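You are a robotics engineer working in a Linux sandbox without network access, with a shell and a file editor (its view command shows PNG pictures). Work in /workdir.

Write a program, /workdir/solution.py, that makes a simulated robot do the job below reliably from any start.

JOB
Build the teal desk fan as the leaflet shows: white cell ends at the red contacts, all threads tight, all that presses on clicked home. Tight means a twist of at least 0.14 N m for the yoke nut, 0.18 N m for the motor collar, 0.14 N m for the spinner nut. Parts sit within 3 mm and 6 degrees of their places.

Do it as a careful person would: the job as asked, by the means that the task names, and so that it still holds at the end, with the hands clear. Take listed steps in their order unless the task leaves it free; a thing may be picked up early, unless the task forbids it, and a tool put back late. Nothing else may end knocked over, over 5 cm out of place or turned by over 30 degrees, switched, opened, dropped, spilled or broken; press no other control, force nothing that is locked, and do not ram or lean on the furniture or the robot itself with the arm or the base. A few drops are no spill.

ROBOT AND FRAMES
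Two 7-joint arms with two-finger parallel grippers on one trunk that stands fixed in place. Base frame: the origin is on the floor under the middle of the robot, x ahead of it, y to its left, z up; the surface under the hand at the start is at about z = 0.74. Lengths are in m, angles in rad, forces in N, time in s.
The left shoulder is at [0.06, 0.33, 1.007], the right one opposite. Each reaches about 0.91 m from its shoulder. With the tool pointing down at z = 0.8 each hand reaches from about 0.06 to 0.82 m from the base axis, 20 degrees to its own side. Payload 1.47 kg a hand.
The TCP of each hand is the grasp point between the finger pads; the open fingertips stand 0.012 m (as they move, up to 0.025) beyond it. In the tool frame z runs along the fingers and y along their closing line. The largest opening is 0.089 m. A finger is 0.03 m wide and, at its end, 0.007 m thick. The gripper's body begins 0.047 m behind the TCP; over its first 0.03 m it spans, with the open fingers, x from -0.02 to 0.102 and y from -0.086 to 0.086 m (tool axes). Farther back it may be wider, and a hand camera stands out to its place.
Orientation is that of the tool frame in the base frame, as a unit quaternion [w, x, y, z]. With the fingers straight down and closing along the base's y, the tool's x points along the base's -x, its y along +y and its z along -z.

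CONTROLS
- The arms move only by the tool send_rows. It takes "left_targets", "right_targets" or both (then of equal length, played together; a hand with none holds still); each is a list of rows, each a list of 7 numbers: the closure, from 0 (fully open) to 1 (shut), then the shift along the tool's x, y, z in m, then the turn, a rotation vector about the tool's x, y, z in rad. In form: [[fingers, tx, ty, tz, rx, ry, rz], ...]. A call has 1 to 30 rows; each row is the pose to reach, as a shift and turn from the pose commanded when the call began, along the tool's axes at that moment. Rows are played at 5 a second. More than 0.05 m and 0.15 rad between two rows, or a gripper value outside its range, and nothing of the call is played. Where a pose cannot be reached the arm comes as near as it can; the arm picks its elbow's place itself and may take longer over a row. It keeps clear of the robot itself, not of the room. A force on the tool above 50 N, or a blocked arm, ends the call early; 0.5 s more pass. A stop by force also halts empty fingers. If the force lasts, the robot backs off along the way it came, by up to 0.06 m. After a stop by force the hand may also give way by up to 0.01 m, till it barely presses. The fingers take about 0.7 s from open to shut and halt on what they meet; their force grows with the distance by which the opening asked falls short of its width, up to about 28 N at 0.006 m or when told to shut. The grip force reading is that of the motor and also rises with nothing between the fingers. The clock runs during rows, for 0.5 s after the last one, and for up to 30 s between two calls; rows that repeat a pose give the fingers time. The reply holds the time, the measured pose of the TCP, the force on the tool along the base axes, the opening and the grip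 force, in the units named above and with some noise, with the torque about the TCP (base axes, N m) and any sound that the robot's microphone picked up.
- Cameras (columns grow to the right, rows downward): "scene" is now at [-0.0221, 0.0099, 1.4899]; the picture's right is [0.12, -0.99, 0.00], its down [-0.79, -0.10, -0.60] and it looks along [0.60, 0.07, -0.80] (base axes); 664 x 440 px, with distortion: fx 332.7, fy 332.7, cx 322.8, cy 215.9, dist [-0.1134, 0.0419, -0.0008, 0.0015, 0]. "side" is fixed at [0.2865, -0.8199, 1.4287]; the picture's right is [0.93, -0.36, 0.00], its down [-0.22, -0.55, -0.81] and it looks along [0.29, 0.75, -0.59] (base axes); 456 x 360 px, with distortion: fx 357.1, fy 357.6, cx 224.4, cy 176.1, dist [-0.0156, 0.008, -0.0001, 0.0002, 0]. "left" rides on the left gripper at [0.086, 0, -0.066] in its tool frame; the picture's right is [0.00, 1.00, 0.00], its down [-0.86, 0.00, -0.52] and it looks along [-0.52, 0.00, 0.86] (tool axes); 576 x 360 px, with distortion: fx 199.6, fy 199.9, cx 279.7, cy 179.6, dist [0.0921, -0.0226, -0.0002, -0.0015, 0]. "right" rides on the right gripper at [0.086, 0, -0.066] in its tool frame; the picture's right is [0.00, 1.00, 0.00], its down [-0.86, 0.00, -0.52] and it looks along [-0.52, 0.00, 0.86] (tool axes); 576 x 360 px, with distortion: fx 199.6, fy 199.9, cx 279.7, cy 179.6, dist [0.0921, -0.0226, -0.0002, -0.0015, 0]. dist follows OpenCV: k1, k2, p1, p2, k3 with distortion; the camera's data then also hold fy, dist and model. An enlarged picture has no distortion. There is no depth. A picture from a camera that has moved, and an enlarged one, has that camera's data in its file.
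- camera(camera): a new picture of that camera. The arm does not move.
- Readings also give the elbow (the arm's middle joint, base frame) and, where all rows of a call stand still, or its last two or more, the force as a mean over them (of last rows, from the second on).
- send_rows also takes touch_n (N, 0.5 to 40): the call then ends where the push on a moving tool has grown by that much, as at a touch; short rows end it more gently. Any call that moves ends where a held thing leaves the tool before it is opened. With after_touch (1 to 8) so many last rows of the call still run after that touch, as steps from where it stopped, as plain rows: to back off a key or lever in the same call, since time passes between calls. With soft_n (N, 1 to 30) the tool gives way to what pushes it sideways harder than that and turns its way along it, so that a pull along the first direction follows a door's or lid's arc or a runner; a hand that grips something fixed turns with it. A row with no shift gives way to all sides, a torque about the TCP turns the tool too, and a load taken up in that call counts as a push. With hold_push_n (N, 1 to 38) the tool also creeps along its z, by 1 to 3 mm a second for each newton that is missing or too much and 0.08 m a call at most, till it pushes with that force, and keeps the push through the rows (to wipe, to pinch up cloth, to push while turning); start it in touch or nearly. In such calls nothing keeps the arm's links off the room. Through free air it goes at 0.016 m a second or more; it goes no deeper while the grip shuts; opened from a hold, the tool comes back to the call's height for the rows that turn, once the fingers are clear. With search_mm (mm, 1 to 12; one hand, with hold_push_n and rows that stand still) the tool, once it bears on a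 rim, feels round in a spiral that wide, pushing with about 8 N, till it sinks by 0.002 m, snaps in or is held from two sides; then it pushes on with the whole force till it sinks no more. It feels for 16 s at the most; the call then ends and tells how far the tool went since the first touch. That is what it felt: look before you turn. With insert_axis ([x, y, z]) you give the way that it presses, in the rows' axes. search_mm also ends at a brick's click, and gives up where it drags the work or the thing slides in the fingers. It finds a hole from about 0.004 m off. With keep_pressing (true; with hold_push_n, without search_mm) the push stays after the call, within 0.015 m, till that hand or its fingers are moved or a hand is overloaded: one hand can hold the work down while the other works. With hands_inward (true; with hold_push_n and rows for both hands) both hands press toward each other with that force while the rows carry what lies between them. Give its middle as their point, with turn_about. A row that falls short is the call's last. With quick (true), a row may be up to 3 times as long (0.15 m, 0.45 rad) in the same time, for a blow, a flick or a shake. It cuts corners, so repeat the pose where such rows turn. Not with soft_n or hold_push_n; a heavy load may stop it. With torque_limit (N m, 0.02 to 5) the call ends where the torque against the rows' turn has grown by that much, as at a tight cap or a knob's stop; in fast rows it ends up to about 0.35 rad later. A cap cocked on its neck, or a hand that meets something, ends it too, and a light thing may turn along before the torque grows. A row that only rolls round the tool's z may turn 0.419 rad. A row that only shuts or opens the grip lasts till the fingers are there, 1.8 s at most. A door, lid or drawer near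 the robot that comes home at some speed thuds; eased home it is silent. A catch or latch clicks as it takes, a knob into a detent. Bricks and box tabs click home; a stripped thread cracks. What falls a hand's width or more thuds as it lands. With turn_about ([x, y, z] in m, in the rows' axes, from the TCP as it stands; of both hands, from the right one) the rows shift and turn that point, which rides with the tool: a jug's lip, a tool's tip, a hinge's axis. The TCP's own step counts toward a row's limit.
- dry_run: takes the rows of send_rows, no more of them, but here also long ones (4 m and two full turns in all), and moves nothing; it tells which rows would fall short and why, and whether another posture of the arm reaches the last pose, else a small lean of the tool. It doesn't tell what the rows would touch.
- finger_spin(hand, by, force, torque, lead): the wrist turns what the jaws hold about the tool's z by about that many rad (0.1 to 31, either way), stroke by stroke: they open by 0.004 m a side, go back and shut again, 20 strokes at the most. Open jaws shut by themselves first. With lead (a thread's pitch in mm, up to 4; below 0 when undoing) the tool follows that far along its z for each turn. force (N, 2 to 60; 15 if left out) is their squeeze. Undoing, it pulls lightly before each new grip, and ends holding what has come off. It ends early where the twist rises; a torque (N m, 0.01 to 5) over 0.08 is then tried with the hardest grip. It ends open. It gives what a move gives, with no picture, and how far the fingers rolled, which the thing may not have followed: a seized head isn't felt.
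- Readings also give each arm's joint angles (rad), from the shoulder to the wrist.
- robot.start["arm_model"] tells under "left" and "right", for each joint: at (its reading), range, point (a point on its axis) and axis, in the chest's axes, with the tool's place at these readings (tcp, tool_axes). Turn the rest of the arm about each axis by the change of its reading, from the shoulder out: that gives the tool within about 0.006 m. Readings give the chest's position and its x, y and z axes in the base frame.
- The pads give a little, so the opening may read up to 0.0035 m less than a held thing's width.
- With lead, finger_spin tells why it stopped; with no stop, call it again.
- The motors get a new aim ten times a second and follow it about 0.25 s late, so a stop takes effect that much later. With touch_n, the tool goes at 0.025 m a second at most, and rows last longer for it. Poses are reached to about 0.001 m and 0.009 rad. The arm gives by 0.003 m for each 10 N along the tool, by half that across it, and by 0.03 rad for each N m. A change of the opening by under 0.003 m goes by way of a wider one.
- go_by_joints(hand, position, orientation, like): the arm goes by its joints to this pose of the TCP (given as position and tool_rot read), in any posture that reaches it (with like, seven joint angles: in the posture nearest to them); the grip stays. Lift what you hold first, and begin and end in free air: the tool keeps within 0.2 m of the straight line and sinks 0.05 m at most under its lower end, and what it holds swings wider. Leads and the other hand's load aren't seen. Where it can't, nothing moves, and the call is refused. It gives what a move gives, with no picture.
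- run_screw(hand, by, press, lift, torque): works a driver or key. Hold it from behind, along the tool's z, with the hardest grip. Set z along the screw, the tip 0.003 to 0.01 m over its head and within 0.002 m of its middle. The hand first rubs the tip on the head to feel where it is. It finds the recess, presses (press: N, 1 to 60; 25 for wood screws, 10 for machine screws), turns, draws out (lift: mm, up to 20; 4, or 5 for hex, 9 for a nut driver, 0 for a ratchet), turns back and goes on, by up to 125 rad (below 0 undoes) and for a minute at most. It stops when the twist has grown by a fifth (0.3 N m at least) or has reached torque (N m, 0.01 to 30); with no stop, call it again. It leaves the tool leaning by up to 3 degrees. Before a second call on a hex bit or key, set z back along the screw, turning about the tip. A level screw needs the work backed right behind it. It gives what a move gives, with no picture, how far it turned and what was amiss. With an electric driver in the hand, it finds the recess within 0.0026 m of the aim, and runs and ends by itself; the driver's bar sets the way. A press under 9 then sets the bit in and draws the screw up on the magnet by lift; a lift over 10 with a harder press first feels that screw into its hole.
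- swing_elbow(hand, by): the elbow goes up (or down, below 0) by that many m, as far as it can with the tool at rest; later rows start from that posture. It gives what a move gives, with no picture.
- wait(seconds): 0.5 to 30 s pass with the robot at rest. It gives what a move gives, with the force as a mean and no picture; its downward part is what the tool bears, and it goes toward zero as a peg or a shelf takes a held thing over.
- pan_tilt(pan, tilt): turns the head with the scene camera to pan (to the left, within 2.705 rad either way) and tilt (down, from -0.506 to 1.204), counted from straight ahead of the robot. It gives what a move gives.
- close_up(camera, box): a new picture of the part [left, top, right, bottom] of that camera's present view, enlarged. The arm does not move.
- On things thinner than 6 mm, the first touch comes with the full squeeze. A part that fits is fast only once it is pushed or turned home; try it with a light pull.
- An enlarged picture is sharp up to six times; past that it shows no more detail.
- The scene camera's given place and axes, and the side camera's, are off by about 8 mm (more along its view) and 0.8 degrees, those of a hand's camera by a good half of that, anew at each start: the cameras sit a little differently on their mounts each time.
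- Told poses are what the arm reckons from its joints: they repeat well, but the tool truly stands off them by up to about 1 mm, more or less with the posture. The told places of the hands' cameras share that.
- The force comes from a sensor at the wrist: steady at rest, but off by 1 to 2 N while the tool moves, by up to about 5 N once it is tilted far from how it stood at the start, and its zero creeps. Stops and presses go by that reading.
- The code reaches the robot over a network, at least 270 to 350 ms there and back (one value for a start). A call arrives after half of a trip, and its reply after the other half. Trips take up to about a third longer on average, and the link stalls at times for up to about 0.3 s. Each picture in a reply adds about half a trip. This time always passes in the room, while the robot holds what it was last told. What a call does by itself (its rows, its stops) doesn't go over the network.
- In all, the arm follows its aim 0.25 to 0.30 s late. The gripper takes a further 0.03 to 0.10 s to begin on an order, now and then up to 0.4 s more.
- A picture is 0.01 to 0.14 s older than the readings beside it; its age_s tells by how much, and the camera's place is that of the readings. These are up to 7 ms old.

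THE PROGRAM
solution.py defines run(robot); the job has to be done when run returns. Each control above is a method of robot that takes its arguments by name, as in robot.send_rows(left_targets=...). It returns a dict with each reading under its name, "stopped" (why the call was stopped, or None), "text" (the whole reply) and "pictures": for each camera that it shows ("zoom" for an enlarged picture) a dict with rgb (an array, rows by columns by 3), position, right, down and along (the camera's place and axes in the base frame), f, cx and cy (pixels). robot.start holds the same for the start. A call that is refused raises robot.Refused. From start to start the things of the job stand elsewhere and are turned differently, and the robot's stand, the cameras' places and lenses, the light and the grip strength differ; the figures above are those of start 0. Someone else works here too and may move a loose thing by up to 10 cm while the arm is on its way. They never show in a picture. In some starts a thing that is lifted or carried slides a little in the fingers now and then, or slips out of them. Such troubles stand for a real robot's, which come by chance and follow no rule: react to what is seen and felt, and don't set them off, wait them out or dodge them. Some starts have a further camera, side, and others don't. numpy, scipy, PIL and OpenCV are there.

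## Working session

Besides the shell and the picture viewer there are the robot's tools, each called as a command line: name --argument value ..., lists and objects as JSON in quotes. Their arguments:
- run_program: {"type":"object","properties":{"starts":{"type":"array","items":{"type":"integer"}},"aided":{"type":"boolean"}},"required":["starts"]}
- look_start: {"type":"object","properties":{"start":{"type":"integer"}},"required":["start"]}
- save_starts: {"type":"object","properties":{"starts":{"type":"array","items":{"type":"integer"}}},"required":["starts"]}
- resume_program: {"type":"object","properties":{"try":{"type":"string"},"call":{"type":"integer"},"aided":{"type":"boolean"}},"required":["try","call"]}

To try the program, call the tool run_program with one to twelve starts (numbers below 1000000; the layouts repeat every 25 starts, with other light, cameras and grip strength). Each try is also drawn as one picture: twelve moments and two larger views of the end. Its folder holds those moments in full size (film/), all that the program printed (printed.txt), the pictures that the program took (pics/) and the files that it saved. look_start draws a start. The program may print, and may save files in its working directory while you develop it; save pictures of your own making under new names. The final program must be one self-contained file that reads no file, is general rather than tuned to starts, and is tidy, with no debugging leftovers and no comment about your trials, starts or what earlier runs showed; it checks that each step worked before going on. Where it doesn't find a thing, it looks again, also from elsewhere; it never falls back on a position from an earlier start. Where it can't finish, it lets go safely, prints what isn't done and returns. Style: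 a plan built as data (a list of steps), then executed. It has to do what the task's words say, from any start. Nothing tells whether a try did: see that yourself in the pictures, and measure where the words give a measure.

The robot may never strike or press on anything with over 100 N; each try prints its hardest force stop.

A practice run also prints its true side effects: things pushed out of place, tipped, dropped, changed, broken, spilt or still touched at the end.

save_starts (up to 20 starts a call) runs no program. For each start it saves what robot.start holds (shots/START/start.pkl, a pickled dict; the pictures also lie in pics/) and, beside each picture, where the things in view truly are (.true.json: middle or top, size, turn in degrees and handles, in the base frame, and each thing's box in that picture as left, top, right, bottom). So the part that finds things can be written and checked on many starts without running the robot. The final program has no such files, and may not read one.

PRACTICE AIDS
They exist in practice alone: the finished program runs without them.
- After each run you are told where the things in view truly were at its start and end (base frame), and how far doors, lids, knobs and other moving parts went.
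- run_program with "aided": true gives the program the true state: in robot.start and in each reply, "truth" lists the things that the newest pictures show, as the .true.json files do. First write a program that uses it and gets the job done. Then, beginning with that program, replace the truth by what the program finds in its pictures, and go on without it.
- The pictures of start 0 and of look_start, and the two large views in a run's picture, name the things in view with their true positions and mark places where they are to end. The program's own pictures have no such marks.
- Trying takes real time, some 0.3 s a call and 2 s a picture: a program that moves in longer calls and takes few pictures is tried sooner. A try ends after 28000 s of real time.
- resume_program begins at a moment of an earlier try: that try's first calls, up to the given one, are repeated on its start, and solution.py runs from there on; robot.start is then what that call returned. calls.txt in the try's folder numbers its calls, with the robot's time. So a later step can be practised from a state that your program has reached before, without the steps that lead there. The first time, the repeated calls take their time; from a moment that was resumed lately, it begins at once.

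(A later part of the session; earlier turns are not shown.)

```bash
cd /workdir; cat src/arm.py src/world.py src/eyes.py
```

```text
# --------------------------------------------------------------------------
# The arms: kinematics, the hand's bulk, moves and cameras
# --------------------------------------------------------------------------

OPEN = 0.0889
DOWN = np.diag([1.0, -1.0, -1.0, 1.0])
UPPER_ARM, FOREARM, WRIST = (0.0525, 0.293), (-0.0775, 0.3425), (-0.076, 0.2469)
STRETCH = 0.638
ROLL_LIMIT = 2.9


class Trouble(Exception):
    """Something did not go as planned; the step is looked at afresh."""


def fingertip(gap):
    """How far the fingertips stand beyond the TCP."""
    return math.sqrt(0.055 ** 2 - (0.035465 - (OPEN - gap) / 2) ** 2) - 0.030039


def tool_down(x, y, z, yaw=0.0, lean=0.0):
    """A tool pose with the camera on the side of yaw, and the fingers leaning that way."""
    return flat(x, y, z, yaw) @ pose(rotvec=(0, -lean, 0)) @ DOWN


def backed(T, distance):
    return T @ pose((0, 0, -distance))


@functools.lru_cache(maxsize=None)
def hand_boxes(gap):
    """Lowest and highest corners of boxes that hold the half of the hand on the tool's +y side."""
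    pad, tip = gap / 2 / MM, fingertip(gap) / MM
    fingers = [(-15.5, pad, tip - deep, 15.5, pad + thick, tip - shallow)
               for shallow, deep, thick in ((0, 6, 8), (6, 14, 11), (14, 26, 16), (26, 40, 23), (40, 75, 36))]
    body = [(-20, 0, -80, 20, pad + 41, -47), (-40, 0, -160, 40, 60, -77),
            (60, 0, -95, 106, 26, -47), (0, 0, -160, 112, 28, -80), (-48, 0, -260, 48, 48, -150)]
    return np.array(fingers + body).reshape(-1, 2, 3) * MM


def box_distance(boxes, points):
    """For each point its distance from the nearest box; below 0 inside."""
    beyond = np.maximum(boxes[:, 0] - points[:, None], points[:, None] - boxes[:, 1])
    return (np.linalg.norm(np.maximum(beyond, 0), axis=2) + np.minimum(beyond.max(2), 0)).min(1)


@functools.lru_cache(maxsize=None)
def fingers_shape(gap):
    """The fingers as the hand's camera sees them."""
    return Shape(360, *(Solid(oblong(32, (high[1] - low[1]) / MM, 0, k * (high[1] + low[1]) / 2 / MM),
                              low[2] / MM, high[2] / MM) for low, high in hand_boxes(gap)[:5] for k in BOTH))


class Camera:
    """One of the robot's cameras, with what has been learnt about how it sits."""

    def __init__(self, robot, name):
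        self.robot, self.name = robot, name
        self.lens = robot.start["pictures"][name]
        self.cast = colour_cast(self.lens["rgb"])
        self.place = Picture(self.lens).told
        self.correction = np.eye(4)
        self.size = np.array(self.lens["rgb"].shape[1::-1])

    def box(self, points):
        """The part of the present view that holds the points."""
        local = apply(inv(self.place @ self.correction), points)
        xy = np.clip(local[:, :2] / np.maximum(local[:, 2:], 0.01), -1.5, 1.5)
        square = np.sum(xy ** 2, 1, keepdims=True)
        k1, k2 = self.lens.get("dist", (0, 0))[:2]
        pixels = self.lens["f"] * xy * (1 + k1 * square + k2 * square ** 2) + [self.lens["cx"], self.lens["cy"]]
        half = np.clip(np.ptp(np.clip(pixels, 0, self.size), axis=0) / 2, self.size / 12, self.size / 2)
        middle = np.clip((np.clip(pixels, 0, self.size).min(0) + np.clip(pixels, 0, self.size).max(0)) / 2,
                         half, self.size - half)
        return [int(x) for x in (*(middle - half), *(middle + half))]

    def enlarge(self, points=None):
        box = [0, 0, *map(int, self.size)] if points is None else self.box(points)
        return self.robot.close_up(camera=self.name, box=box)["pictures"]["zoom"]

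    def photo(self, points=None):
        picture = Picture(self.enlarge(points), self.correction, self.cast)
        self.place = picture.told
        return picture


class Arm:
    """An arm that is kept with its elbow up, and what its hand holds."""

    def __init__(self, robot, side):
        self.robot, self.side = robot, side
        self.sign = 1 if side == "left" else -1
        self.shoulder = np.array([0.06, 0.33 * self.sign, 1.007])
        self.rest = tool_down(0.27, 0.33 * self.sign, 1.22)
        self.camera = Camera(robot, side)
        self.mount = np.eye(4)
        place = self.camera.place
        self.note(robot.start)
        self.mount = inv(self.pose) @ place
        self.closure = 0.0
        self.calibrated = False
        self.held, self.hold = None, None

    def solve(self, T):
        """The joint angles for a tool pose, or None if it is out of comfortable reach."""
        upper, fore = math.hypot(*UPPER_ARM), math.hypot(*FOREARM)
        z, tcp = T[:3, 2], T[:3, 3] - self.shoulder
        front = np.cross(z, np.cross(UP, tcp))
        forward = front = front / norm(front)
        for _ in range(12):
            wrist = tcp - WRIST[1] * z + WRIST[0] * forward
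            span = norm(wrist)
            if not 0.16 < span < STRETCH or norm(wrist[:2]) < 0.07:
                return None
            azimuth, lean = math.atan2(wrist[1], wrist[0]), math.atan2(norm(wrist[:2]), wrist[2])
            q2 = lean - math.acos((upper ** 2 + span ** 2 - fore ** 2) / (2 * upper * span)) - math.atan2(*UPPER_ARM)
            q24 = lean + math.acos((fore ** 2 + span ** 2 - upper ** 2) / (2 * fore * span)) - math.atan2(*FOREARM)
            along = np.array([math.cos(azimuth) * math.sin(q24), math.sin(azimuth) * math.sin(q24), math.cos(q24)])
            before, forward = forward, along - (along @ z) * z + 1e-3 * math.copysign(1, along @ front) * front
            forward = forward / math.copysign(norm(forward), forward @ front)
            if norm(forward - before) < 2e-3:
                break
        else:
            return None
        hinge, across = np.cross(forward, z), np.array([-math.sin(azimuth), math.cos(azimuth), 0])
        q5 = math.atan2(np.cross(across, hinge) @ along, across @ hinge)
        q6 = math.atan2(along @ forward, along @ z)
        q7 = math.atan2(-T[:3, 1] @ forward, T[:3, 0] @ forward)
        if abs(q7) > ROLL_LIMIT or not 0 < q24 - q2 < 3.1 or q6 < -1.5 or abs(q2) > 1.9:
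            return None
        return np.array([azimuth, q2, 0, q24 - q2, q5, q6, q7]) * [-self.sign, 1, 1, 1, -self.sign, 1, -self.sign]

    def links(self, joints):
        """The tool pose for joint angles, and the places of the elbow and the wrist."""
        rolls = [flat(yaw=-self.sign * angle) for angle in joints[::2]]
        bends = [pose(rotvec=(0, angle, 0)) for angle in joints[1::2]]
        upper, fore, hand = (pose((ahead, 0, up)) for ahead, up in (UPPER_ARM, FOREARM, WRIST))
        elbow = pose(self.shoulder) @ rolls[0] @ bends[0] @ rolls[1] @ upper
        wrist = elbow @ bends[1] @ fore
        return wrist @ rolls[2] @ bends[2] @ hand @ rolls[3] @ flat(yaw=math.pi), elbow[:3, 3], wrist[:3, 3]

    def note(self, reply):
        w, *xyz = reply[self.side + "_tool_rot"]
        self.pose = pose(reply[self.side + "_position"], Rotation.from_quat([*xyz, w]).as_rotvec())
        self.camera.place = self.pose @ self.mount
        self.gap = reply[self.side + "_finger_gap"]
        self.force = np.array(reply[self.side + "_wrist_force"])
        self.torque = np.array(reply[self.side + "_wrist_torque"])
        self.joints = np.array(reply[self.side + "_joint angles"])
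        return reply

    def follow(self, *legs, step=0.045, **options):
        """Moves in straight lines. A leg is a tool pose, or an opening of the fingers."""
        rows, last = [], np.zeros(6)
        for leg in legs:
            if np.isscalar(leg):
                self.closure = float(np.clip(1 - leg / OPEN, 0, 1))
                rows.append([self.closure, *last])
                continue
            goal = twist(inv(self.pose) @ leg)
            roll_only = norm((goal - last)[:5]) < 1e-6
            count = math.ceil(max(norm((goal - last)[:3]) / step, norm((goal - last)[3:]) / (0.4 if roll_only else 0.14), 1))
            rows += [[self.closure, *(last + (goal - last) * (k + 1) / count)] for k in range(count)]
            last = goal
        return self.send(rows, **options)

    def send(self, rows, **options):
        rows = [[float(x) for x in row] for row in rows]
        return self.note(self.robot.send_rows(**{self.side + "_targets": rows}, **options))

    def swing(self, T):
        """Goes to a tool pose by the joints."""
        x, y, z, w = Rotation.from_matrix(T[:3, :3]).as_quat()
        return self.note(self.robot.go_by_joints(
            hand=self.side, position=T[:3, 3].tolist(), orientation=[float(v) for v in (w, x, y, z)],
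            like=self.solve(T).tolist()))

    def photo(self, points=None):
        picture = self.camera.photo(points)
        self.pose = picture.told @ inv(self.mount)
        picture.screen(fingers_shape(round(self.gap, 3)), self.pose)
        return picture


# --------------------------------------------------------------------------
# What is where, and how much room the hands have
# --------------------------------------------------------------------------

STOCK = dict(base=BASE, shell=SHELL, drum=DRUM, grille=GRILLE, yoke=YOKE, impeller=IMPELLER,
             cell1=CELL, cell2=CELL, rack=RACK, board=BOARD, collar=COLLAR, motor=MOTOR, spinner=SPINNER,
             nut=NUT, knob1=KNOB, knob2=KNOB, cap=CAP, weight1=WEIGHT, weight2=WEIGHT, clip1=CLIP, clip2=CLIP)
FAR = 0.04


@dataclass(eq=False)
class Part:
    name: str
    shape: Shape
    pose: np.ndarray = None
    doubt: float = 0.0
    fitted: bool = False
    pixel: np.ndarray = None

    @property
    def middle(self):
        return apply(self.pose, self.shape.middle)


def bounds(shape, T, margin=0.0):
    """The corners of a box round a shape."""
    low, high = shape.corners.min(0) - margin, shape.corners.max(0) + margin
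    return apply(T, list(itertools.product(*zip(low, high))))


class World:
    def __init__(self):
        self.parts = {name: Part(name, shape) for name, shape in STOCK.items()}
        self.leaflet = Part("leaflet", LEAFLET, doubt=0.015)
        self.bench = None

    def standing(self, but=()):
        """Everything whose place is known."""
        return [part for part in (self.leaflet, *self.parts.values()) if part.pose is not None and part not in but]

    def loose(self):
        return [part for part in self.standing() if not part.fitted and part.shape not in (LEAFLET, RACK)]

    def fan(self):
        return [part for part in self.standing() if part.fitted]

    def places(self, step):
        """A grid over the part of the bench on which things may lie."""
        xy = np.mgrid[-0.39:0.37:step, -0.58:0.58:step].reshape(2, -1).T
        return apply(self.bench, np.c_[xy, np.zeros(len(xy))])

    def gaps(self, T, boxes, but=(), mirrored=False):
        """How far boxes (in the frame T) are from each thing that is near."""
        back, near = inv(T), {}
        parts = self.standing(but)
        fold = (lambda points: np.c_[points[:, 0], np.abs(points[:, 1]), points[:, 2]]) if mirrored else np.asarray
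        rough = box_distance(boxes, fold(apply(back, [part.middle for part in parts])))
        for part, distance in zip(parts, rough):
            if distance < part.shape.radius + FAR:
                near[part] = box_distance(boxes, fold(apply(back @ part.pose, part.shape.cloud))).min() - part.doubt
        return near

    def room(self, arm, T, gap, but=(), load=None, joints=None):
        """The room round a hand at T, with its arm and what it carries, by thing; None stands for the furniture."""
        boxes = hand_boxes(round(gap, 3))
        near = self.gaps(T, boxes, but, mirrored=True)
        joints = arm.solve(T) if joints is None else joints
        if joints is None:
            return {None: -1.0}
        _, elbow, wrist = arm.links(joints)
        limb = np.linspace(elbow, wrist, 6)
        outline = np.array([box[pick, [0, 1, 2]] for box in boxes for pick in itertools.product((0, 1), repeat=3)])
        outline = apply(T, np.vstack([outline, outline * [1, -1, 1]]))
        walls = [(BENCH.corners.max(0)[:2] - apply(inv(self.bench), points)[:, :2]).min() - thick
                 for points, thick in ((outline, 0.0), (limb, 0.065))]
        near[None] = min(*walls, limb[:, 2].min() - TABLE_Z - 0.07, outline[:, 2].min() - TABLE_Z + 2 * MM)
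        for part in self.standing(but):
            if np.linalg.norm(limb - part.middle, axis=1).min() < part.shape.radius + 0.1:
                cloud = apply(part.pose, part.shape.cloud[::3])
                near[part] = min(near.get(part, FAR), np.linalg.norm(cloud - limb[:, None], axis=2).min() - 0.065)
        if load is not None:
            shape, hold = load
            box = np.array([[shape.corners.min(0), shape.corners.max(0)]])
            for part, distance in self.gaps(T @ hold, box, but).items():
                near[part] = min(near.get(part, FAR), distance)
            near[None] = min(near[None], bounds(shape, T @ hold)[:, 2].min() - TABLE_Z)
        return near

    def least_room(self, *arguments, **options):
        return min(FAR, *self.room(*arguments, **options).values())

    def free_floor(self, places, but=()):
        """For each place on the bench, how far the nearest thing or edge is."""
        free = (BENCH.corners.max(0)[:2] - np.abs(apply(inv(self.bench), places)[:, :2])).min(1)
        for part in self.standing(but):
            tree = cKDTree(apply(part.pose, part.shape.cloud)[:, :2])
            free = np.minimum(free, tree.query(places[:, :2])[0] - part.doubt)
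        return free


# --------------------------------------------------------------------------
# Looking: the survey of the bench, close looks, and the hand cameras' mounts
# --------------------------------------------------------------------------

LIKELY = 0.55
MOUNT_SPREAD = (5 * MM, 5 * MM, 8 * MM, 0.012, 0.012, 0.012)


class Eyes:
    def __init__(self, robot, world):
        self.robot, self.world = robot, world
        self.scene = Camera(robot, "scene")
        self.survey_view, self.landmarks = None, []

    def find_bench(self):
        """Finds the leaflet and, by it, the bench."""
        self.robot.pan_tilt(pan=0.0, tilt=0.9)
        picture = self.scene.photo()
        start = search(LEAFLET, picture, grid((0.85, 0, TABLE_Z), 0.25, 0.01), yaws=(-0.05, 0, 0.05), keep=1)[0]
        self.world.leaflet.pose = fit(LEAFLET, [picture], start, on_level(LEAFLET), 0.02).pose
        picture.screen(LEAFLET, self.world.leaflet.pose)
        places = grid(apply(self.world.leaflet.pose, (-0.22, 0, 0)), 0.1, 0.01)
        start = search(BENCH, picture, places, yaws=(-0.02, 0, 0.02), keep=1)[0]
        self.world.bench = fit(BENCH, [picture], start, on_level(BENCH), 0.02).pose

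    def survey(self, wanted):
        """Looks over the whole bench with the scene camera for the wanted parts."""
        corners = [[(x + i, y + k, z) for i in (0, 0.42) for k in (0, 0.42) for z in (0, 0.03)]
                   for x in (-0.42, -0.02) for y in (-0.6, -0.21, 0.18)]
        tiles = [self.scene.enlarge(apply(self.world.bench, tile)) for tile in corners]
        picture = Picture(mosaic(tiles), self.scene.correction, self.scene.cast)
        for part in wanted:
            part.pose = None
        self.sort_out(picture, wanted, self.world.places, 0.012 if len(self.landmarks) < 4 else 0.004)
        self.survey_view = picture
        for part in wanted:
            part.pixel = None if part.pose is None else picture.project(part.middle)

    def sort_out(self, picture, wanted, places, doubt):
        """Gives the wanted parts the likeliest of what the picture shows, the large ones first."""
        for part in self.world.standing(wanted):
            picture.screen(part.shape, part.pose)
        large = [part for part in wanted if part.shape.radius > 0.05 or part.shape in (CELL, RACK)]
        for group in [[part] for part in large] + [[part for part in wanted if part not in large]]:
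            seen = {shape: sightings(shape, picture, places(1.5 * coarseness(shape)), keep=2 + 4 * (len(group) > 1))
                    for shape in {part.shape for part in group}}
            while group:
                rated = [(score(part.shape, picture, sight), part, sight) for part in group for sight in seen[part.shape]]
                value, part, sight = max(rated, key=lambda item: item[0], default=(0, None, None))
                if value < (0.4 if part and part.shape is CELL else LIKELY):
                    break
                part.pose, part.doubt = sight.pose, doubt
                picture.screen(part.shape, part.pose)
                group = [other for other in group if other is not part]
                trace("seen", part.name, value, sight, picture, part.shape)

    def settle(self, part, T, doubt=0.0):
        """Notes a well measured pose, and corrects by it what only the scene camera has seen."""
        moved = part.pose is None or norm(T[:2, 3] - part.pose[:2, 3]) > 2 * part.doubt + 5 * MM
        part.pose, part.doubt = T, doubt
        pixel, part.pixel = part.pixel, None
        if pixel is None or moved:
            return
        self.landmarks.append((pixel, part.middle))
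        pixels, points = (np.array(x) for x in zip(*self.landmarks))
        view = self.survey_view

        def misses(x):
            seen = view.pixels(apply(inv(view.told @ nudge(x)), points))
            return np.r_[(seen - pixels).ravel() / 1.5, x / (0.008, 0.008, 0.012, 0.014, 0.014, 0.014)]

        self.scene.correction = nudge(least_squares(misses, np.zeros(6), loss="soft_l1", x_scale=0.01).x)
        view.camera = view.told @ self.scene.correction
        for other in self.world.standing():
            if other.pixel is not None:
                ray = view.camera[:3, :3] @ np.r_[(other.pixel - view.centre) / view.f, 1]
                middle = view.camera[:3, 3] + ray * (other.middle[2] - view.camera[2, 3]) / ray[2]
                other.pose = shifted(other.pose, middle - other.middle)
                other.doubt = min(other.doubt, 2 * MM + 0.02 * np.linalg.norm(points - middle, axis=1).min())

    def spot(self, part, picture, radius):
        """Finds a loose part within radius of where it is thought to lie."""
        view = copy.copy(picture)
        view.screens, view.taken, view.clues = list(picture.screens), picture.taken.copy(), {}
        for other in self.world.standing([part]):
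            if other.doubt < 5 * MM and other.shape is not RACK and norm(other.middle - part.middle) < 0.25:
                view.screen(other.shape, other.pose)
        places = grid((*part.pose[:2, 3], TABLE_Z), radius, 1.5 * coarseness(part.shape))
        poses = search(part.shape, view, places, keep=2 + 2 * (radius > 0.04))
        spread = (0.02, 0.02, 0.01, 0, 0.3, 0.3) if part.shape is CELL else None
        sight = max((polish(part.shape, [view], T, spread) for T in poses), key=lambda result: result.score)
        trace("spot", part.name, sight.score, sight, view, part.shape)
        return sight

    def glance(self, arm, picture, but=()):
        """Improves the places of the parts that only the scene camera has seen so far."""
        for part in self.world.standing(but):
            in_view = picture.shows(picture.project(bounds(part.shape, part.pose))).all()
            if part.pixel is not None and in_view and picture.grain(part.middle) < 1.3 * MM:
                sight = self.spot(part, picture, 1.5 * part.doubt + 4 * MM)
                if sight.score > 0.7 and sight.share > 0.8:
                    self.settle(part, sight.pose, 1.5 * MM)

    def calibrate(self, arm, part, pictures):
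        """Works out how a hand's camera sits from pictures of one part taken from several sides."""
        sights = [self.spot(part, picture, 0.04) for picture in pictures]
        views = [(picture, sight) for picture, sight in zip(pictures, sights) if sight.score > 0.45]
        if len(views) < 3:
            raise Trouble(f"the {arm.side} hand's camera does not show the {part.name}")
        start = views[0][1].pose
        marks = bounds(part.shape, np.eye(4))
        spread = np.array([*on_level(part.shape), *MOUNT_SPREAD])

        def placing(x):
            return [inv(picture.told @ nudge(x[6:])) @ start @ nudge(x[:6]) for picture, _ in views]

        def misses(x):
            return np.concatenate([x] + [(picture.pixels(apply(place, marks)) - picture.project(apply(sight.pose, marks))).ravel() / 8
                                         for (picture, sight), place in zip(views, placing(x * spread))])

        rough = least_squares(misses, np.zeros(12), loss="soft_l1").x * spread
        pictures = [picture for picture, _ in views]
        sight_line = np.mean([apply(place, part.shape.middle) for place in placing(rough)], 0)
        guesses = [rough + np.r_[np.zeros(6), sight_line / norm(sight_line) * depth * MM, 0, 0, 0] for depth in range(-12, 13, 3)]
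        for _ in range(2):
            results = [(adjust(part.shape, pictures, lambda x: placing(guess + x), spread, 2.5 * MM), guess) for guess in guesses]
            result, guess = max(results, key=lambda item: item[0].agreement)
            agreement, values = result.agreement, guess + result.values
            guesses = [values]
        trace("calibrate", arm.side, agreement, values[6:] * 1000)
        if agreement < 0.4:
            raise Trouble(f"the pictures of the {part.name} do not agree with each other")
        arm.camera.correction, arm.calibrated = nudge(values[6:]), True
        self.settle(part, start @ nudge(values[:6]))
```

```bash
cd /workdir; cat src/grips.py src/handler.py src/builder.py
```

```text
# --------------------------------------------------------------------------
# Ways to take hold of the parts
# --------------------------------------------------------------------------

@dataclass(frozen=True)
class Grip:
    """The fingers close on width round the place at, their tips as low as tip (mm, in the part's frame).

    turns are the sides (degrees) on which the hand's camera may be.
    """
    width: float
    tip: float
    turns: tuple = (0,)
    at: tuple = (0, 0)
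    cost: float = 0.0

    def tool(self, turn, lean=0.0):
        """The tool's pose in the part's frame."""
        heel = 11.5 * min(1.0, lean / 0.6)
        height = self.tip + (15.5 - heel) * math.sin(lean)
        tips = tool_down(self.at[0] * MM, self.at[1] * MM, height * MM, math.radians(turn), lean)
        return tips @ pose((heel * MM, 0, -fingertip(self.width * MM)))


EVERY_SIDE = tuple(range(0, 360, 15))

FITTING_GRIPS = {
    BASE: [Grip(73.3, 12.5, (90, 270), (0, -4))],
    WEIGHT: [Grip(64, 10.5, (0,)), Grip(12, 12, (90,), cost=0.5)],
    CELL: [Grip(18.4, 3.5, (0, 180))],
    BOARD: [Grip(49.7, 15, (90,)), Grip(21.2, 7, (0,), cost=1.0)],
    SHELL: [Grip(8, 33.5, EVERY_SIDE, (0, 14))],
    KNOB: [Grip(20, 3)],
    YOKE: [Grip(8, 68, (90, 270), (76, 0))],
    NUT: [Grip(30, 4)],
    DRUM: [Grip(38, 7, (90,)), Grip(38, 7, (60, 75, 105, 120), cost=0.5), Grip(38, 7, (0, 30, 150), cost=1.0)],
    CLIP: [Grip(30.7, 4, (0, 180), (6, 0))],
    MOTOR: [Grip(21.6, 17.5, (90,))],
    COLLAR: [Grip(46.3, 4)],
    IMPELLER: [Grip(26, 12.7, (0, 18, 36, 54))],
    SPINNER: [Grip(22.4, 2.5)],
    GRILLE: [Grip(42.2, 25)],
    CAP: [Grip(37.5, 6.5)],
}

FETCHING_GRIPS = {
    **FITTING_GRIPS,
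    WEIGHT: [Grip(12, 3, (90,)), Grip(64, 3, (0,), cost=0.3)],
    BOARD: [Grip(49.7, 12, (90,)), Grip(21.2, 3, (0,))],
    YOKE: [Grip(8, 55, (90, 270), (76, 0)), Grip(26, 55, (0, 180), (76, 0), cost=0.3)],
    DRUM: [Grip(38, 6, EVERY_SIDE[:12])],
    CLIP: [Grip(12.6, 2.5, (90,)), Grip(30.7, 2.5, (0,))],
    MOTOR: [Grip(21.6, 4, (90,)), Grip(27.6, 4, (0, 15, 30, 150, 165))],
    CAP: [Grip(37.5, 2.5)],
}


def likenesses(shape, T):
    """The poses in which a shape looks as it does at T."""
    step = shape.period or math.radians(15)
    return [T @ flat(yaw=k * step) for k in range(round(2 * math.pi / step))]


@dataclass
class Grasp:
    arm: Arm
    part: Part
    tool: np.ndarray
    hold: np.ndarray
    width: float
    gap: float
    cost: float

    @property
    def depth(self):
        """How far the hand must draw back for its fingertips to be clear of the part."""
        return fingertip(self.width) - apply(self.hold, self.part.shape.corners)[:, 2].min()

    @property
    def lookout(self):
        return backed(self.tool, max(self.depth + 0.035, 0.9 * self.part.shape.radius + 0.01))


# --------------------------------------------------------------------------
# Handling: getting about, picking up, setting down
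# --------------------------------------------------------------------------

LEANS = tuple(math.radians(degrees) for degrees in (0, 15, 28, 38, 46, 53))


class Handler:
    def __init__(self, robot):
        self.world = World()
        self.eyes = Eyes(robot, self.world)
        self.arms = [Arm(robot, "left"), Arm(robot, "right")]
        self.site = np.array([0.37, 0.0, TABLE_Z])

    # Getting about

    @staticmethod
    def lifted(arm, T, level):
        """The pose raised to a level, and drawn in as far as the arm needs."""
        T = raised(T, max(0.0, level - T[2, 3]))
        inward = (arm.shoulder - T[:3, 3]) * (1, 1, 0)
        for k in range(20):
            if arm.solve(shifted(T, inward * 0.02 * k)) is not None:
                return shifted(T, inward * 0.02 * k)
        return None

    def passable(self, arm, start, end, need):
        """Whether the way by the joints from start to end keeps clear of everything."""
        load, but = ((arm.held.shape, arm.hold), [arm.held]) if arm.held else (None, [])
        first, last = (self.world.room(arm, arm.links(q)[0], arm.gap, but, load, q) for q in (start, end))
        count = int(max(np.abs(end - start)[:6].max() / 0.035, abs(end[6] - start[6]) / 0.15)) + 2
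        for q in np.linspace(start, end, count + 1)[1:-1]:
            for thing, distance in self.world.room(arm, arm.links(q)[0], arm.gap, but, load, q).items():
                if distance < min(need, first.get(thing, FAR) - 1.5 * MM, last.get(thing, FAR) - 1.5 * MM):
                    return False
        return True

    def route(self, arm, goal, need):
        load, but = ((arm.held.shape, arm.hold), [arm.held]) if arm.held else (None, [])
        for level in (0, 0.83, 0.86, 0.89, 0.92, 0.95, 0.98, 1.02, 1.06, 1.12, 1.2):
            up, over = (self.lifted(arm, T, level) if level > T[2, 3] + 0.01 else None for T in (arm.pose, goal))
            for stops in ([over], [up], [up, over]) if level else ([],):
                if any(T is None or self.world.least_room(arm, T, arm.gap, but, load) < need for T in stops):
                    continue
                joints = [arm.joints] + [arm.solve(T) for T in stops + [goal]]
                if all(self.passable(arm, a, b, need) for a, b in zip(joints, joints[1:])):
                    return stops + [goal]
        return None

    def travel(self, arm, goal):
        """Brings a hand to a pose in free air by a clear way, with the other arm out of its way."""
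        for other in self.arms:
            if other is not arm and goal is not arm.rest:
                self.park(other)
        if arm.solve(goal) is None:
            raise Trouble(f"the {arm.side} arm cannot reach its next place")
        stops = self.route(arm, goal, 0.02) or self.route(arm, goal, 0.008)
        if not stops:
            raise Trouble(f"the {arm.side} arm has no clear way")
        for T in stops:
            self.check(arm, arm.swing(T))

    def park(self, arm):
        if norm(arm.pose[:3, 3] - arm.rest[:3, 3]) > 0.02:
            self.travel(arm, arm.rest)

    def check(self, arm, reply):
        """Raises Trouble if a move in free air was cut short or the part has left the hand."""
        if arm.held and arm.gap < arm.width - 4.5 * MM:
            part, arm.held = arm.held, None
            part.pose, part.pixel = None, None
            raise Trouble(f"the {part.name} has slipped out of the fingers")
        if reply["stopped"]:
            raise Trouble(f"the {arm.side} arm was stopped: {reply['stopped']}")

    def steer(self, arm, T, *legs, within=0.25 * MM):
        """Moves through free air to a pose and trims what the arm misses it by."""
        self.check(arm, arm.follow(*legs, T))
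        for _ in range(2):
            miss = twist(inv(arm.pose) @ T)
            trace("steer", miss * 1000)
            if norm(miss[:2]) > within or norm(miss[3:]) > 20 * within:
                self.check(arm, arm.follow(T))
            else:
                break

    # The hand cameras

    def calibrate(self, arm, part):
        pictures = []
        self.park(next(other for other in self.arms if other is not arm))
        toward = math.atan2(*(part.middle - arm.shoulder)[1::-1])
        for roll, ahead, aside in ((-2.4, 0.05, 0.0), (-0.8, 0.02, 0.05), (0.8, 0.07, -0.05), (2.4, 0.03, 0.0)):
            T = tool_down(*part.middle[:2], TABLE_Z + 0.14, toward + roll * arm.sign) @ pose((ahead - 0.05, aside, 0))
            views = (self.lifted(arm, T, TABLE_Z + height) for height in (0.14, 0.17, 0.2))
            T = next((T for T in views if T is not None and self.world.least_room(arm, T, OPEN) > 0.015), None)
            if T is not None:
                self.travel(arm, T)
                pictures.append(arm.photo(bounds(part.shape, part.pose, part.doubt + 0.015)))
        self.eyes.calibrate(arm, part, pictures)
        self.eyes.glance(arm, arm.photo(), [part])

    # Picking up

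    def grasps(self, arm, part, grips, leans=(0.0,)):
        """The grasps that the arm can reach, whatever stands in their way."""
        if arm.sign * part.middle[1] < -0.14:
            return
        for T, grip, lean in itertools.product(likenesses(part.shape, part.pose), grips, leans):
            for turn in grip.turns:
                hold = inv(grip.tool(turn, lean))
                grasp = Grasp(arm, part, T @ inv(hold), hold, grip.width * MM, 0.0, grip.cost + 2 * lean)
                joints, lookout = arm.solve(grasp.tool), arm.solve(grasp.lookout)
                if joints is not None and lookout is not None and abs(joints[6] - lookout[6]) < 1:
                    grasp.cost += 0.1 * joints[6] ** 2 + 0.3 * abs(joints[4]) + 2 * norm(grasp.tool[:2, 3] - arm.shoulder[:2])
                    yield grasp

    def hindrances(self, grasp):
        """What is in the way of a grasp; sets how far the fingers open for it, and adds the cost of a tight fit."""
        arm, part = grasp.arm, grasp.part
        for spare, cost in ((8 * MM, 0.0), (4 * MM, 0.5)):
            grasp.gap = min(OPEN, grasp.width + 2 * spare)
            rooms = [self.world.room(arm, backed(grasp.tool, back), grasp.gap) for back in (0, 0.025, 0.05)]
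            rooms.append(self.world.room(arm, grasp.lookout, OPEN))
            rooms.append(self.world.room(arm, raised(grasp.tool, 0.02), grasp.width, [part]))
            least = {thing: min(room.get(thing, FAR) for room in rooms) for thing in set().union(*rooms)}
            least[part] = least.get(part, FAR) + part.doubt + 2 * MM
            least[None] += 0.0 if least[None] < 3 * MM else FAR
            if part.shape is CELL:
                least[self.world.parts["rack"]] = least.get(self.world.parts["rack"], FAR) + self.world.parts["rack"].doubt + 2 * MM
            blocking = {thing for thing, distance in least.items() if distance < 2 * MM}
            if not blocking:
                grasp.cost += cost + 1.5 * ramp(min(d for thing, d in least.items() if thing is not part), 0.015, 0)
                break
        return blocking

    def best_grasp(self, grasps):
        best = None
        for grasp in sorted(grasps, key=lambda grasp: grasp.cost):
            if best and grasp.cost >= best.cost:
                break
            if not self.hindrances(grasp) and (not best or grasp.cost < best.cost):
                best = grasp
        return best

    def look_at(self, arm, part):
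        """Measures a loose part from where the hand is; False if it is not where it was."""
        picture = arm.photo(bounds(part.shape, part.pose, part.doubt + 0.035))
        sight = self.eyes.spot(part, picture, 1.5 * part.doubt + 8 * MM)
        if sight.score < LIKELY:
            part.pose, part.pixel = None, None
            raise Trouble(f"the {part.name} is not where it was seen")
        self.eyes.settle(part, sight.pose)
        self.eyes.glance(arm, picture, [part])

    def pick(self, options):
        """Picks a part up by the best of the grasps that options() gives, as seen from close by."""
        grasp = self.best_grasp(options())
        for _ in range(4):
            if grasp is None:
                return None
            arm, part, lookout = grasp.arm, grasp.part, grasp.lookout
            self.travel(arm, lookout)
            self.look_at(arm, part)
            grasps = list(options())
            for other in grasps:
                turn = norm(rotvec(inv(lookout) @ other.tool))
                other.near = other.arm is arm and other.part is part and turn < 0.5 and norm((other.lookout - lookout)[:3, 3]) < 0.04
                other.cost += turn if other.near else 3
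            grasp = self.best_grasp(grasps)
            if grasp and grasp.near:
                self.take(grasp)
                return arm
        return None

    def take(self, grasp):
        arm, part = grasp.arm, grasp.part
        self.steer(arm, backed(grasp.tool, grasp.depth + 8 * MM), grasp.gap, within=0.7 * MM)
        reply = arm.follow(grasp.tool, touch_n=7)
        trace("approach", part.name, twist(inv(arm.pose) @ grasp.tool) * 1000, arm.force)
        if not reply["stopped"]:
            arm.follow(0.0)
        trace("shut", part.name, arm.gap * 1000, grasp.width * 1000, arm.force, reply["stopped"])
        if reply["stopped"] or not -4 * MM < arm.gap - grasp.width < 1.5 * MM:
            arm.follow(grasp.gap, grasp.lookout, OPEN)
            part.doubt = 0.01
            raise Trouble(f"the fingers did not get the {part.name}")
        arm.held, arm.hold, arm.width = part, inv(arm.pose) @ grasp.tool @ grasp.hold, grasp.width
        arm.hold[1, 3] = grasp.hold[1, 3]
        self.check(arm, arm.follow(raised(arm.pose, 0.025)))

    # Setting down

    def let_go(self, arm, spare=5 * MM, back=None):
        """Opens the fingers a little, draws them off the part and opens them fully."""
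        part, arm.held = arm.held, None
        part.pose, part.doubt, part.pixel = arm.pose @ arm.hold, 1.5 * MM, None
        back = back or fingertip(arm.width) - apply(arm.hold, part.shape.corners)[:, 2].min() + 0.025
        arm.follow(min(OPEN, arm.width + 2 * spare), backed(arm.pose, back))
        arm.follow(OPEN)

    def set_down(self, arm, T):
        """Sets what the hand holds on the bench at T."""
        tool = T @ inv(arm.hold)
        self.travel(arm, raised(tool, 0.02))
        arm.follow(raised(tool, -2.5 * MM), touch_n=3, step=3 * MM)
        trace("set down", (arm.pose - tool)[:3, 3] * 1000, arm.force)
        part = arm.held
        self.let_go(arm)
        part.pose, part.doubt = T, 3 * MM

    def resting_place(self, arm):
        """A free place on the bench for what the hand holds, from which an upright hand can take it again."""
        part = arm.held
        places = self.world.places(0.02)
        reach = np.linalg.norm(places[:, :2] - arm.shoulder[:2], axis=1)
        radius = np.linalg.norm(part.shape.corners[:, :2], axis=1).max()
        free = self.world.free_floor(places, [part]) - radius
        off_site = np.linalg.norm(places - self.site, axis=1) - radius
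        cost = np.abs(reach - 0.5) + 4 * np.maximum(0, 0.07 - free) + 3 * np.maximum(0, 0.2 - off_site)
        cost += 0.3 * np.linalg.norm(places - arm.pose[:3, 3], axis=1) + np.maximum(0, -arm.sign * places[:, 1])
        usable = (free > 0.02) & (off_site > 0.12) & (reach > 0.33) & (reach < 0.64)
        heading = math.atan2(*(arm.pose[:3, 0] + arm.pose[:3, 2])[1::-1]) - yaw_of(arm.pose @ arm.hold)
        for place in places[usable][np.argsort(cost[usable])][:60]:
            toward = math.atan2(*(place - arm.shoulder)[1::-1])
            for turn in (0, 0.5, -0.5, 1.2, -1.2):
                T = flat(*place, toward + turn - heading)
                tool = T @ inv(arm.hold)
                rooms = [self.world.room(arm, at, OPEN, [part]) for at in (tool, raised(tool, 0.02), backed(tool, 0.06))]
                if all(distance > (0.015 if thing else 0) for room in rooms for thing, distance in room.items()):
                    return T
        raise Trouble(f"there is no free place for the {part.name}")

    def fetch(self, part, depth=0):
        """Brings a part that is too far off or hemmed in to a free place, after whatever is in the way."""
        def options():
            return [grasp for arm in self.arms for grasp in self.grasps(arm, part, FETCHING_GRIPS[part.shape], LEANS)]

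        arm = self.pick(options)
        if arm:
            return self.set_down(arm, self.resting_place(arm))
        loose = set(self.world.loose()) - {part}
        blocking = [things for things in map(self.hindrances, sorted(options(), key=lambda grasp: grasp.cost)) if things <= loose]
        if not blocking or depth > 1:
            raise Trouble(f"the {part.name} cannot be reached")
        for other in min(blocking, key=len):
            self.fetch(other, depth + 1)


# --------------------------------------------------------------------------
# Building the fan
# --------------------------------------------------------------------------

@dataclass(frozen=True)
class Step:
    """A part, the part that it goes on, its place there, and how it is put in.

    It first meets its host entry above that place. From view (back, up) the hand's camera sees both.
    """
    title: str
    shape: Shape
    action: str
    host: str = None
    place: np.ndarray = None
    entry: float = 0.0
    view: tuple = (0.0, 0.03)
    mark: Shape = None
    force: float = 0.0
    spare: float = 4 * MM
    torque: float = 0.0


class Builder(Handler):
    def prepare(self):
        self.world.bench = flat(0.62, 0, TABLE_Z)
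        for arm in self.arms:
            arm.swing(arm.rest)
        self.eyes.find_bench()
        self.eyes.survey(list(self.world.parts.values()))

    def choose_site(self, base):
        places = grid(self.site, 0.12, 0.01)
        free = self.world.free_floor(places, [base])
        edge = apply(inv(self.world.bench), places)[:, 0] - BENCH.corners[:, 0].min()
        inner = np.where(edge < free + 1e-6, self.world.free_floor(places, [base]), free)
        cost = np.linalg.norm(places - self.site, axis=1) + 3 * np.maximum(0, 0.135 - inner) + 10 * np.maximum(0, 0.11 - inner)
        self.site = places[np.argmin(cost)]
        trace("site", self.site, free[np.argmin(cost)])

    def set_up(self, step):
        """Stands the base where both hands can work on it."""
        base = self.world.parts["base"]
        first, second = sorted(self.arms, key=lambda arm: norm(arm.shoulder - base.middle))
        if not first.calibrated:
            self.calibrate(first, base)
        self.choose_site(base)
        T = flat(*self.site, -math.pi / 2)
        arm = self.pick(lambda: self.fitting_grasps([first], [base], T))
        self.set_down(arm, T)
        self.calibrate(second, base)
        base.fitted = True

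    def placings(self, arm, shape, hold, width, T):
        """Costs and tool poses that put a part so held at T, cheapest first."""
        found = []
        for like in likenesses(shape, T):
            tool = like @ inv(hold)
            joints = arm.solve(tool)
            if joints is not None:
                room = self.world.room(arm, tool, min(OPEN, width + 4 * MM), [part for part in self.world.loose() if part.shape is shape])
                least = min(distance + (thing.doubt if thing else FAR) for thing, distance in room.items())
                if least > -0.5 * MM:
                    found.append((0.1 * joints[6] ** 2 + 0.3 * abs(yaw_of(tool)), like))
        return sorted(found, key=lambda item: item[0])

    def fitting_grasps(self, arms, parts, T):
        """Grasps with an upright hand after which the part can be put at T."""
        costs = {}
        for arm, part in itertools.product(arms, parts):
            for grasp in self.grasps(arm, part, FITTING_GRIPS[part.shape]):
                key = (arm, grasp.hold.tobytes())
                if key not in costs:
                    costs[key] = [cost for cost, _ in self.placings(arm, part.shape, grasp.hold, grasp.width, T)]
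                if costs[key]:
                    grasp.cost += costs[key][0] + 0.5 * (norm(arm.pose[:3, 3] - arm.rest[:3, 3]) < 0.02)
                    yield grasp

    def bring(self, step):
        """Picks up a part for the step."""
        T = self.world.parts[step.host].pose @ step.place
        for _ in range(4):
            parts = [part for part in self.world.loose() if part.shape is step.shape]
            arm = self.pick(lambda: self.fitting_grasps(self.arms, parts, T))
            if arm:
                return arm
            self.fetch(min(parts, key=lambda part: min(norm(part.middle - arm.shoulder) for arm in self.arms)))
        raise Trouble(f"the {step.title} cannot be taken up")

    def sight_up(self, arm, step):
        """Looks at the part in the hand and at its place; gives the tool pose that puts it there."""
        part, host = arm.held, self.world.parts[step.host]
        like = self.placings(arm, part.shape, arm.hold, arm.width, host.pose @ step.place)[0][1]
        place = inv(host.pose) @ like
        self.travel(arm, like @ inv(arm.hold) @ pose((-step.view[0], 0, -step.entry - step.view[1])))
        picture = arm.photo(bounds(part.shape, arm.pose @ arm.hold, 8 * MM))
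        contact = arm.pose @ pose((0, 0, fingertip(arm.width) - 5 * MM))
        spread = (2 * MM, 0.4 * MM, 1 * MM, 0.004, 0.03, 0.01)
        held = fit(part.shape, [picture], arm.pose @ arm.hold, spread, 2 * MM, contact)
        trace("held", part.name, held.agreement, held.values * 1000, held, picture, part.shape)
        arm.hold = inv(arm.pose) @ held.pose
        mark = step.mark or host.shape
        picture = arm.photo(bounds(mark, host.pose, 8 * MM))
        picture.screen(part.shape, arm.pose @ arm.hold)
        for other in self.world.fan():
            if other is not host:
                picture.screen(other.shape, other.pose)
        sight = fit(mark, [picture], host.pose, on_level(mark, 2 * MM, 0.02), 2.5 * MM)
        trace("host", host.name, sight.agreement, sight.values * 1000, sight, picture, mark)
        if not step.mark:
            host.pose = sight.pose
        return sight.pose @ place @ inv(arm.hold)

    def lower(self, arm, step, goal):
        """Lowers the part into its place until it bears; gives how much too high it stands."""
        self.steer(arm, raised(goal, step.entry + 3 * MM), raised(goal, step.entry + 0.6 * step.view[1]))
        reply = arm.follow(raised(goal, -3 * MM), touch_n=4, step=3 * MM)
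        trace("lower", (arm.pose - goal)[:3, 3] * 1000, arm.force, reply["text"])
        return arm.pose[2, 3] - goal[2, 3]

    def put_in(self, step):
        arm = self.bring(step)
        goal = self.sight_up(arm, step)
        self.lower(arm, step, goal)
        for k in range(3):
            reply = arm.follow(raised(arm.pose, -3 * MM), step=1.5 * MM)
            trace("press", (arm.pose - goal)[:3, 3] * 1000, arm.force, reply["text"][-150:] if "click" in reply["text"] else "")
            if abs(arm.force[2]) > step.force:
                break
        arm.follow(raised(arm.pose, (abs(arm.force[2]) - 3) * 0.3 * MM))
        trace("eased", (arm.pose - goal)[:3, 3] * 1000, arm.force)
        part = arm.held
        self.let_go(arm, step.spare)
        part.fitted, part.doubt = True, 0.0
        picture = arm.photo(bounds(part.shape, part.pose, 15 * MM))
        for other in self.world.fan():
            if other is not part:
                picture.screen(other.shape, other.pose)
        sight = fit(part.shape, [picture], part.pose, on_level(part.shape, 2 * MM, 0.02), 2 * MM)
        trace("after", part.name, sight.agreement, twist(inv(self.world.parts[step.host].pose) @ sight.pose) * 1000, sight, picture, part.shape)
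        part.pose = sight.pose


SHAFTS = [Shape(0, Solid(disc(5.7, 22 * k), 20, 36, side=0.6, foot=0)) for k in BOTH]

PLAN = [
    Step("base", BASE, "set_up"),
    *(Step("weight", WEIGHT, "put_in", "base", flat_mm(51.8 * k, 14, 4), 8 * MM, force=20, spare=1.7 * MM) for k in BOTH),
    *(Step("cell", CELL, "put_in", "base", flat_mm(0, y, 7.6), 14 * MM, force=20, spare=1.7 * MM) for y in CELL_ROWS),
    Step("dial board", BOARD, "put_in", "base", flat_mm(0, -42, 7), 6 * MM, force=20),
    Step("shell", SHELL, "put_in", "base", flat_mm(0, 0, 5), 40 * MM, (0.09, 0.03), force=30),
]


def run(robot):
    builder = Builder(robot)
    for number, step in enumerate(dev_steps(builder)):
        for attempt in range(2):
            try:
                getattr(builder, step.action)(step)
                break
            except Trouble as trouble:
                print(f"{step.title}: {trouble}")
                return
```

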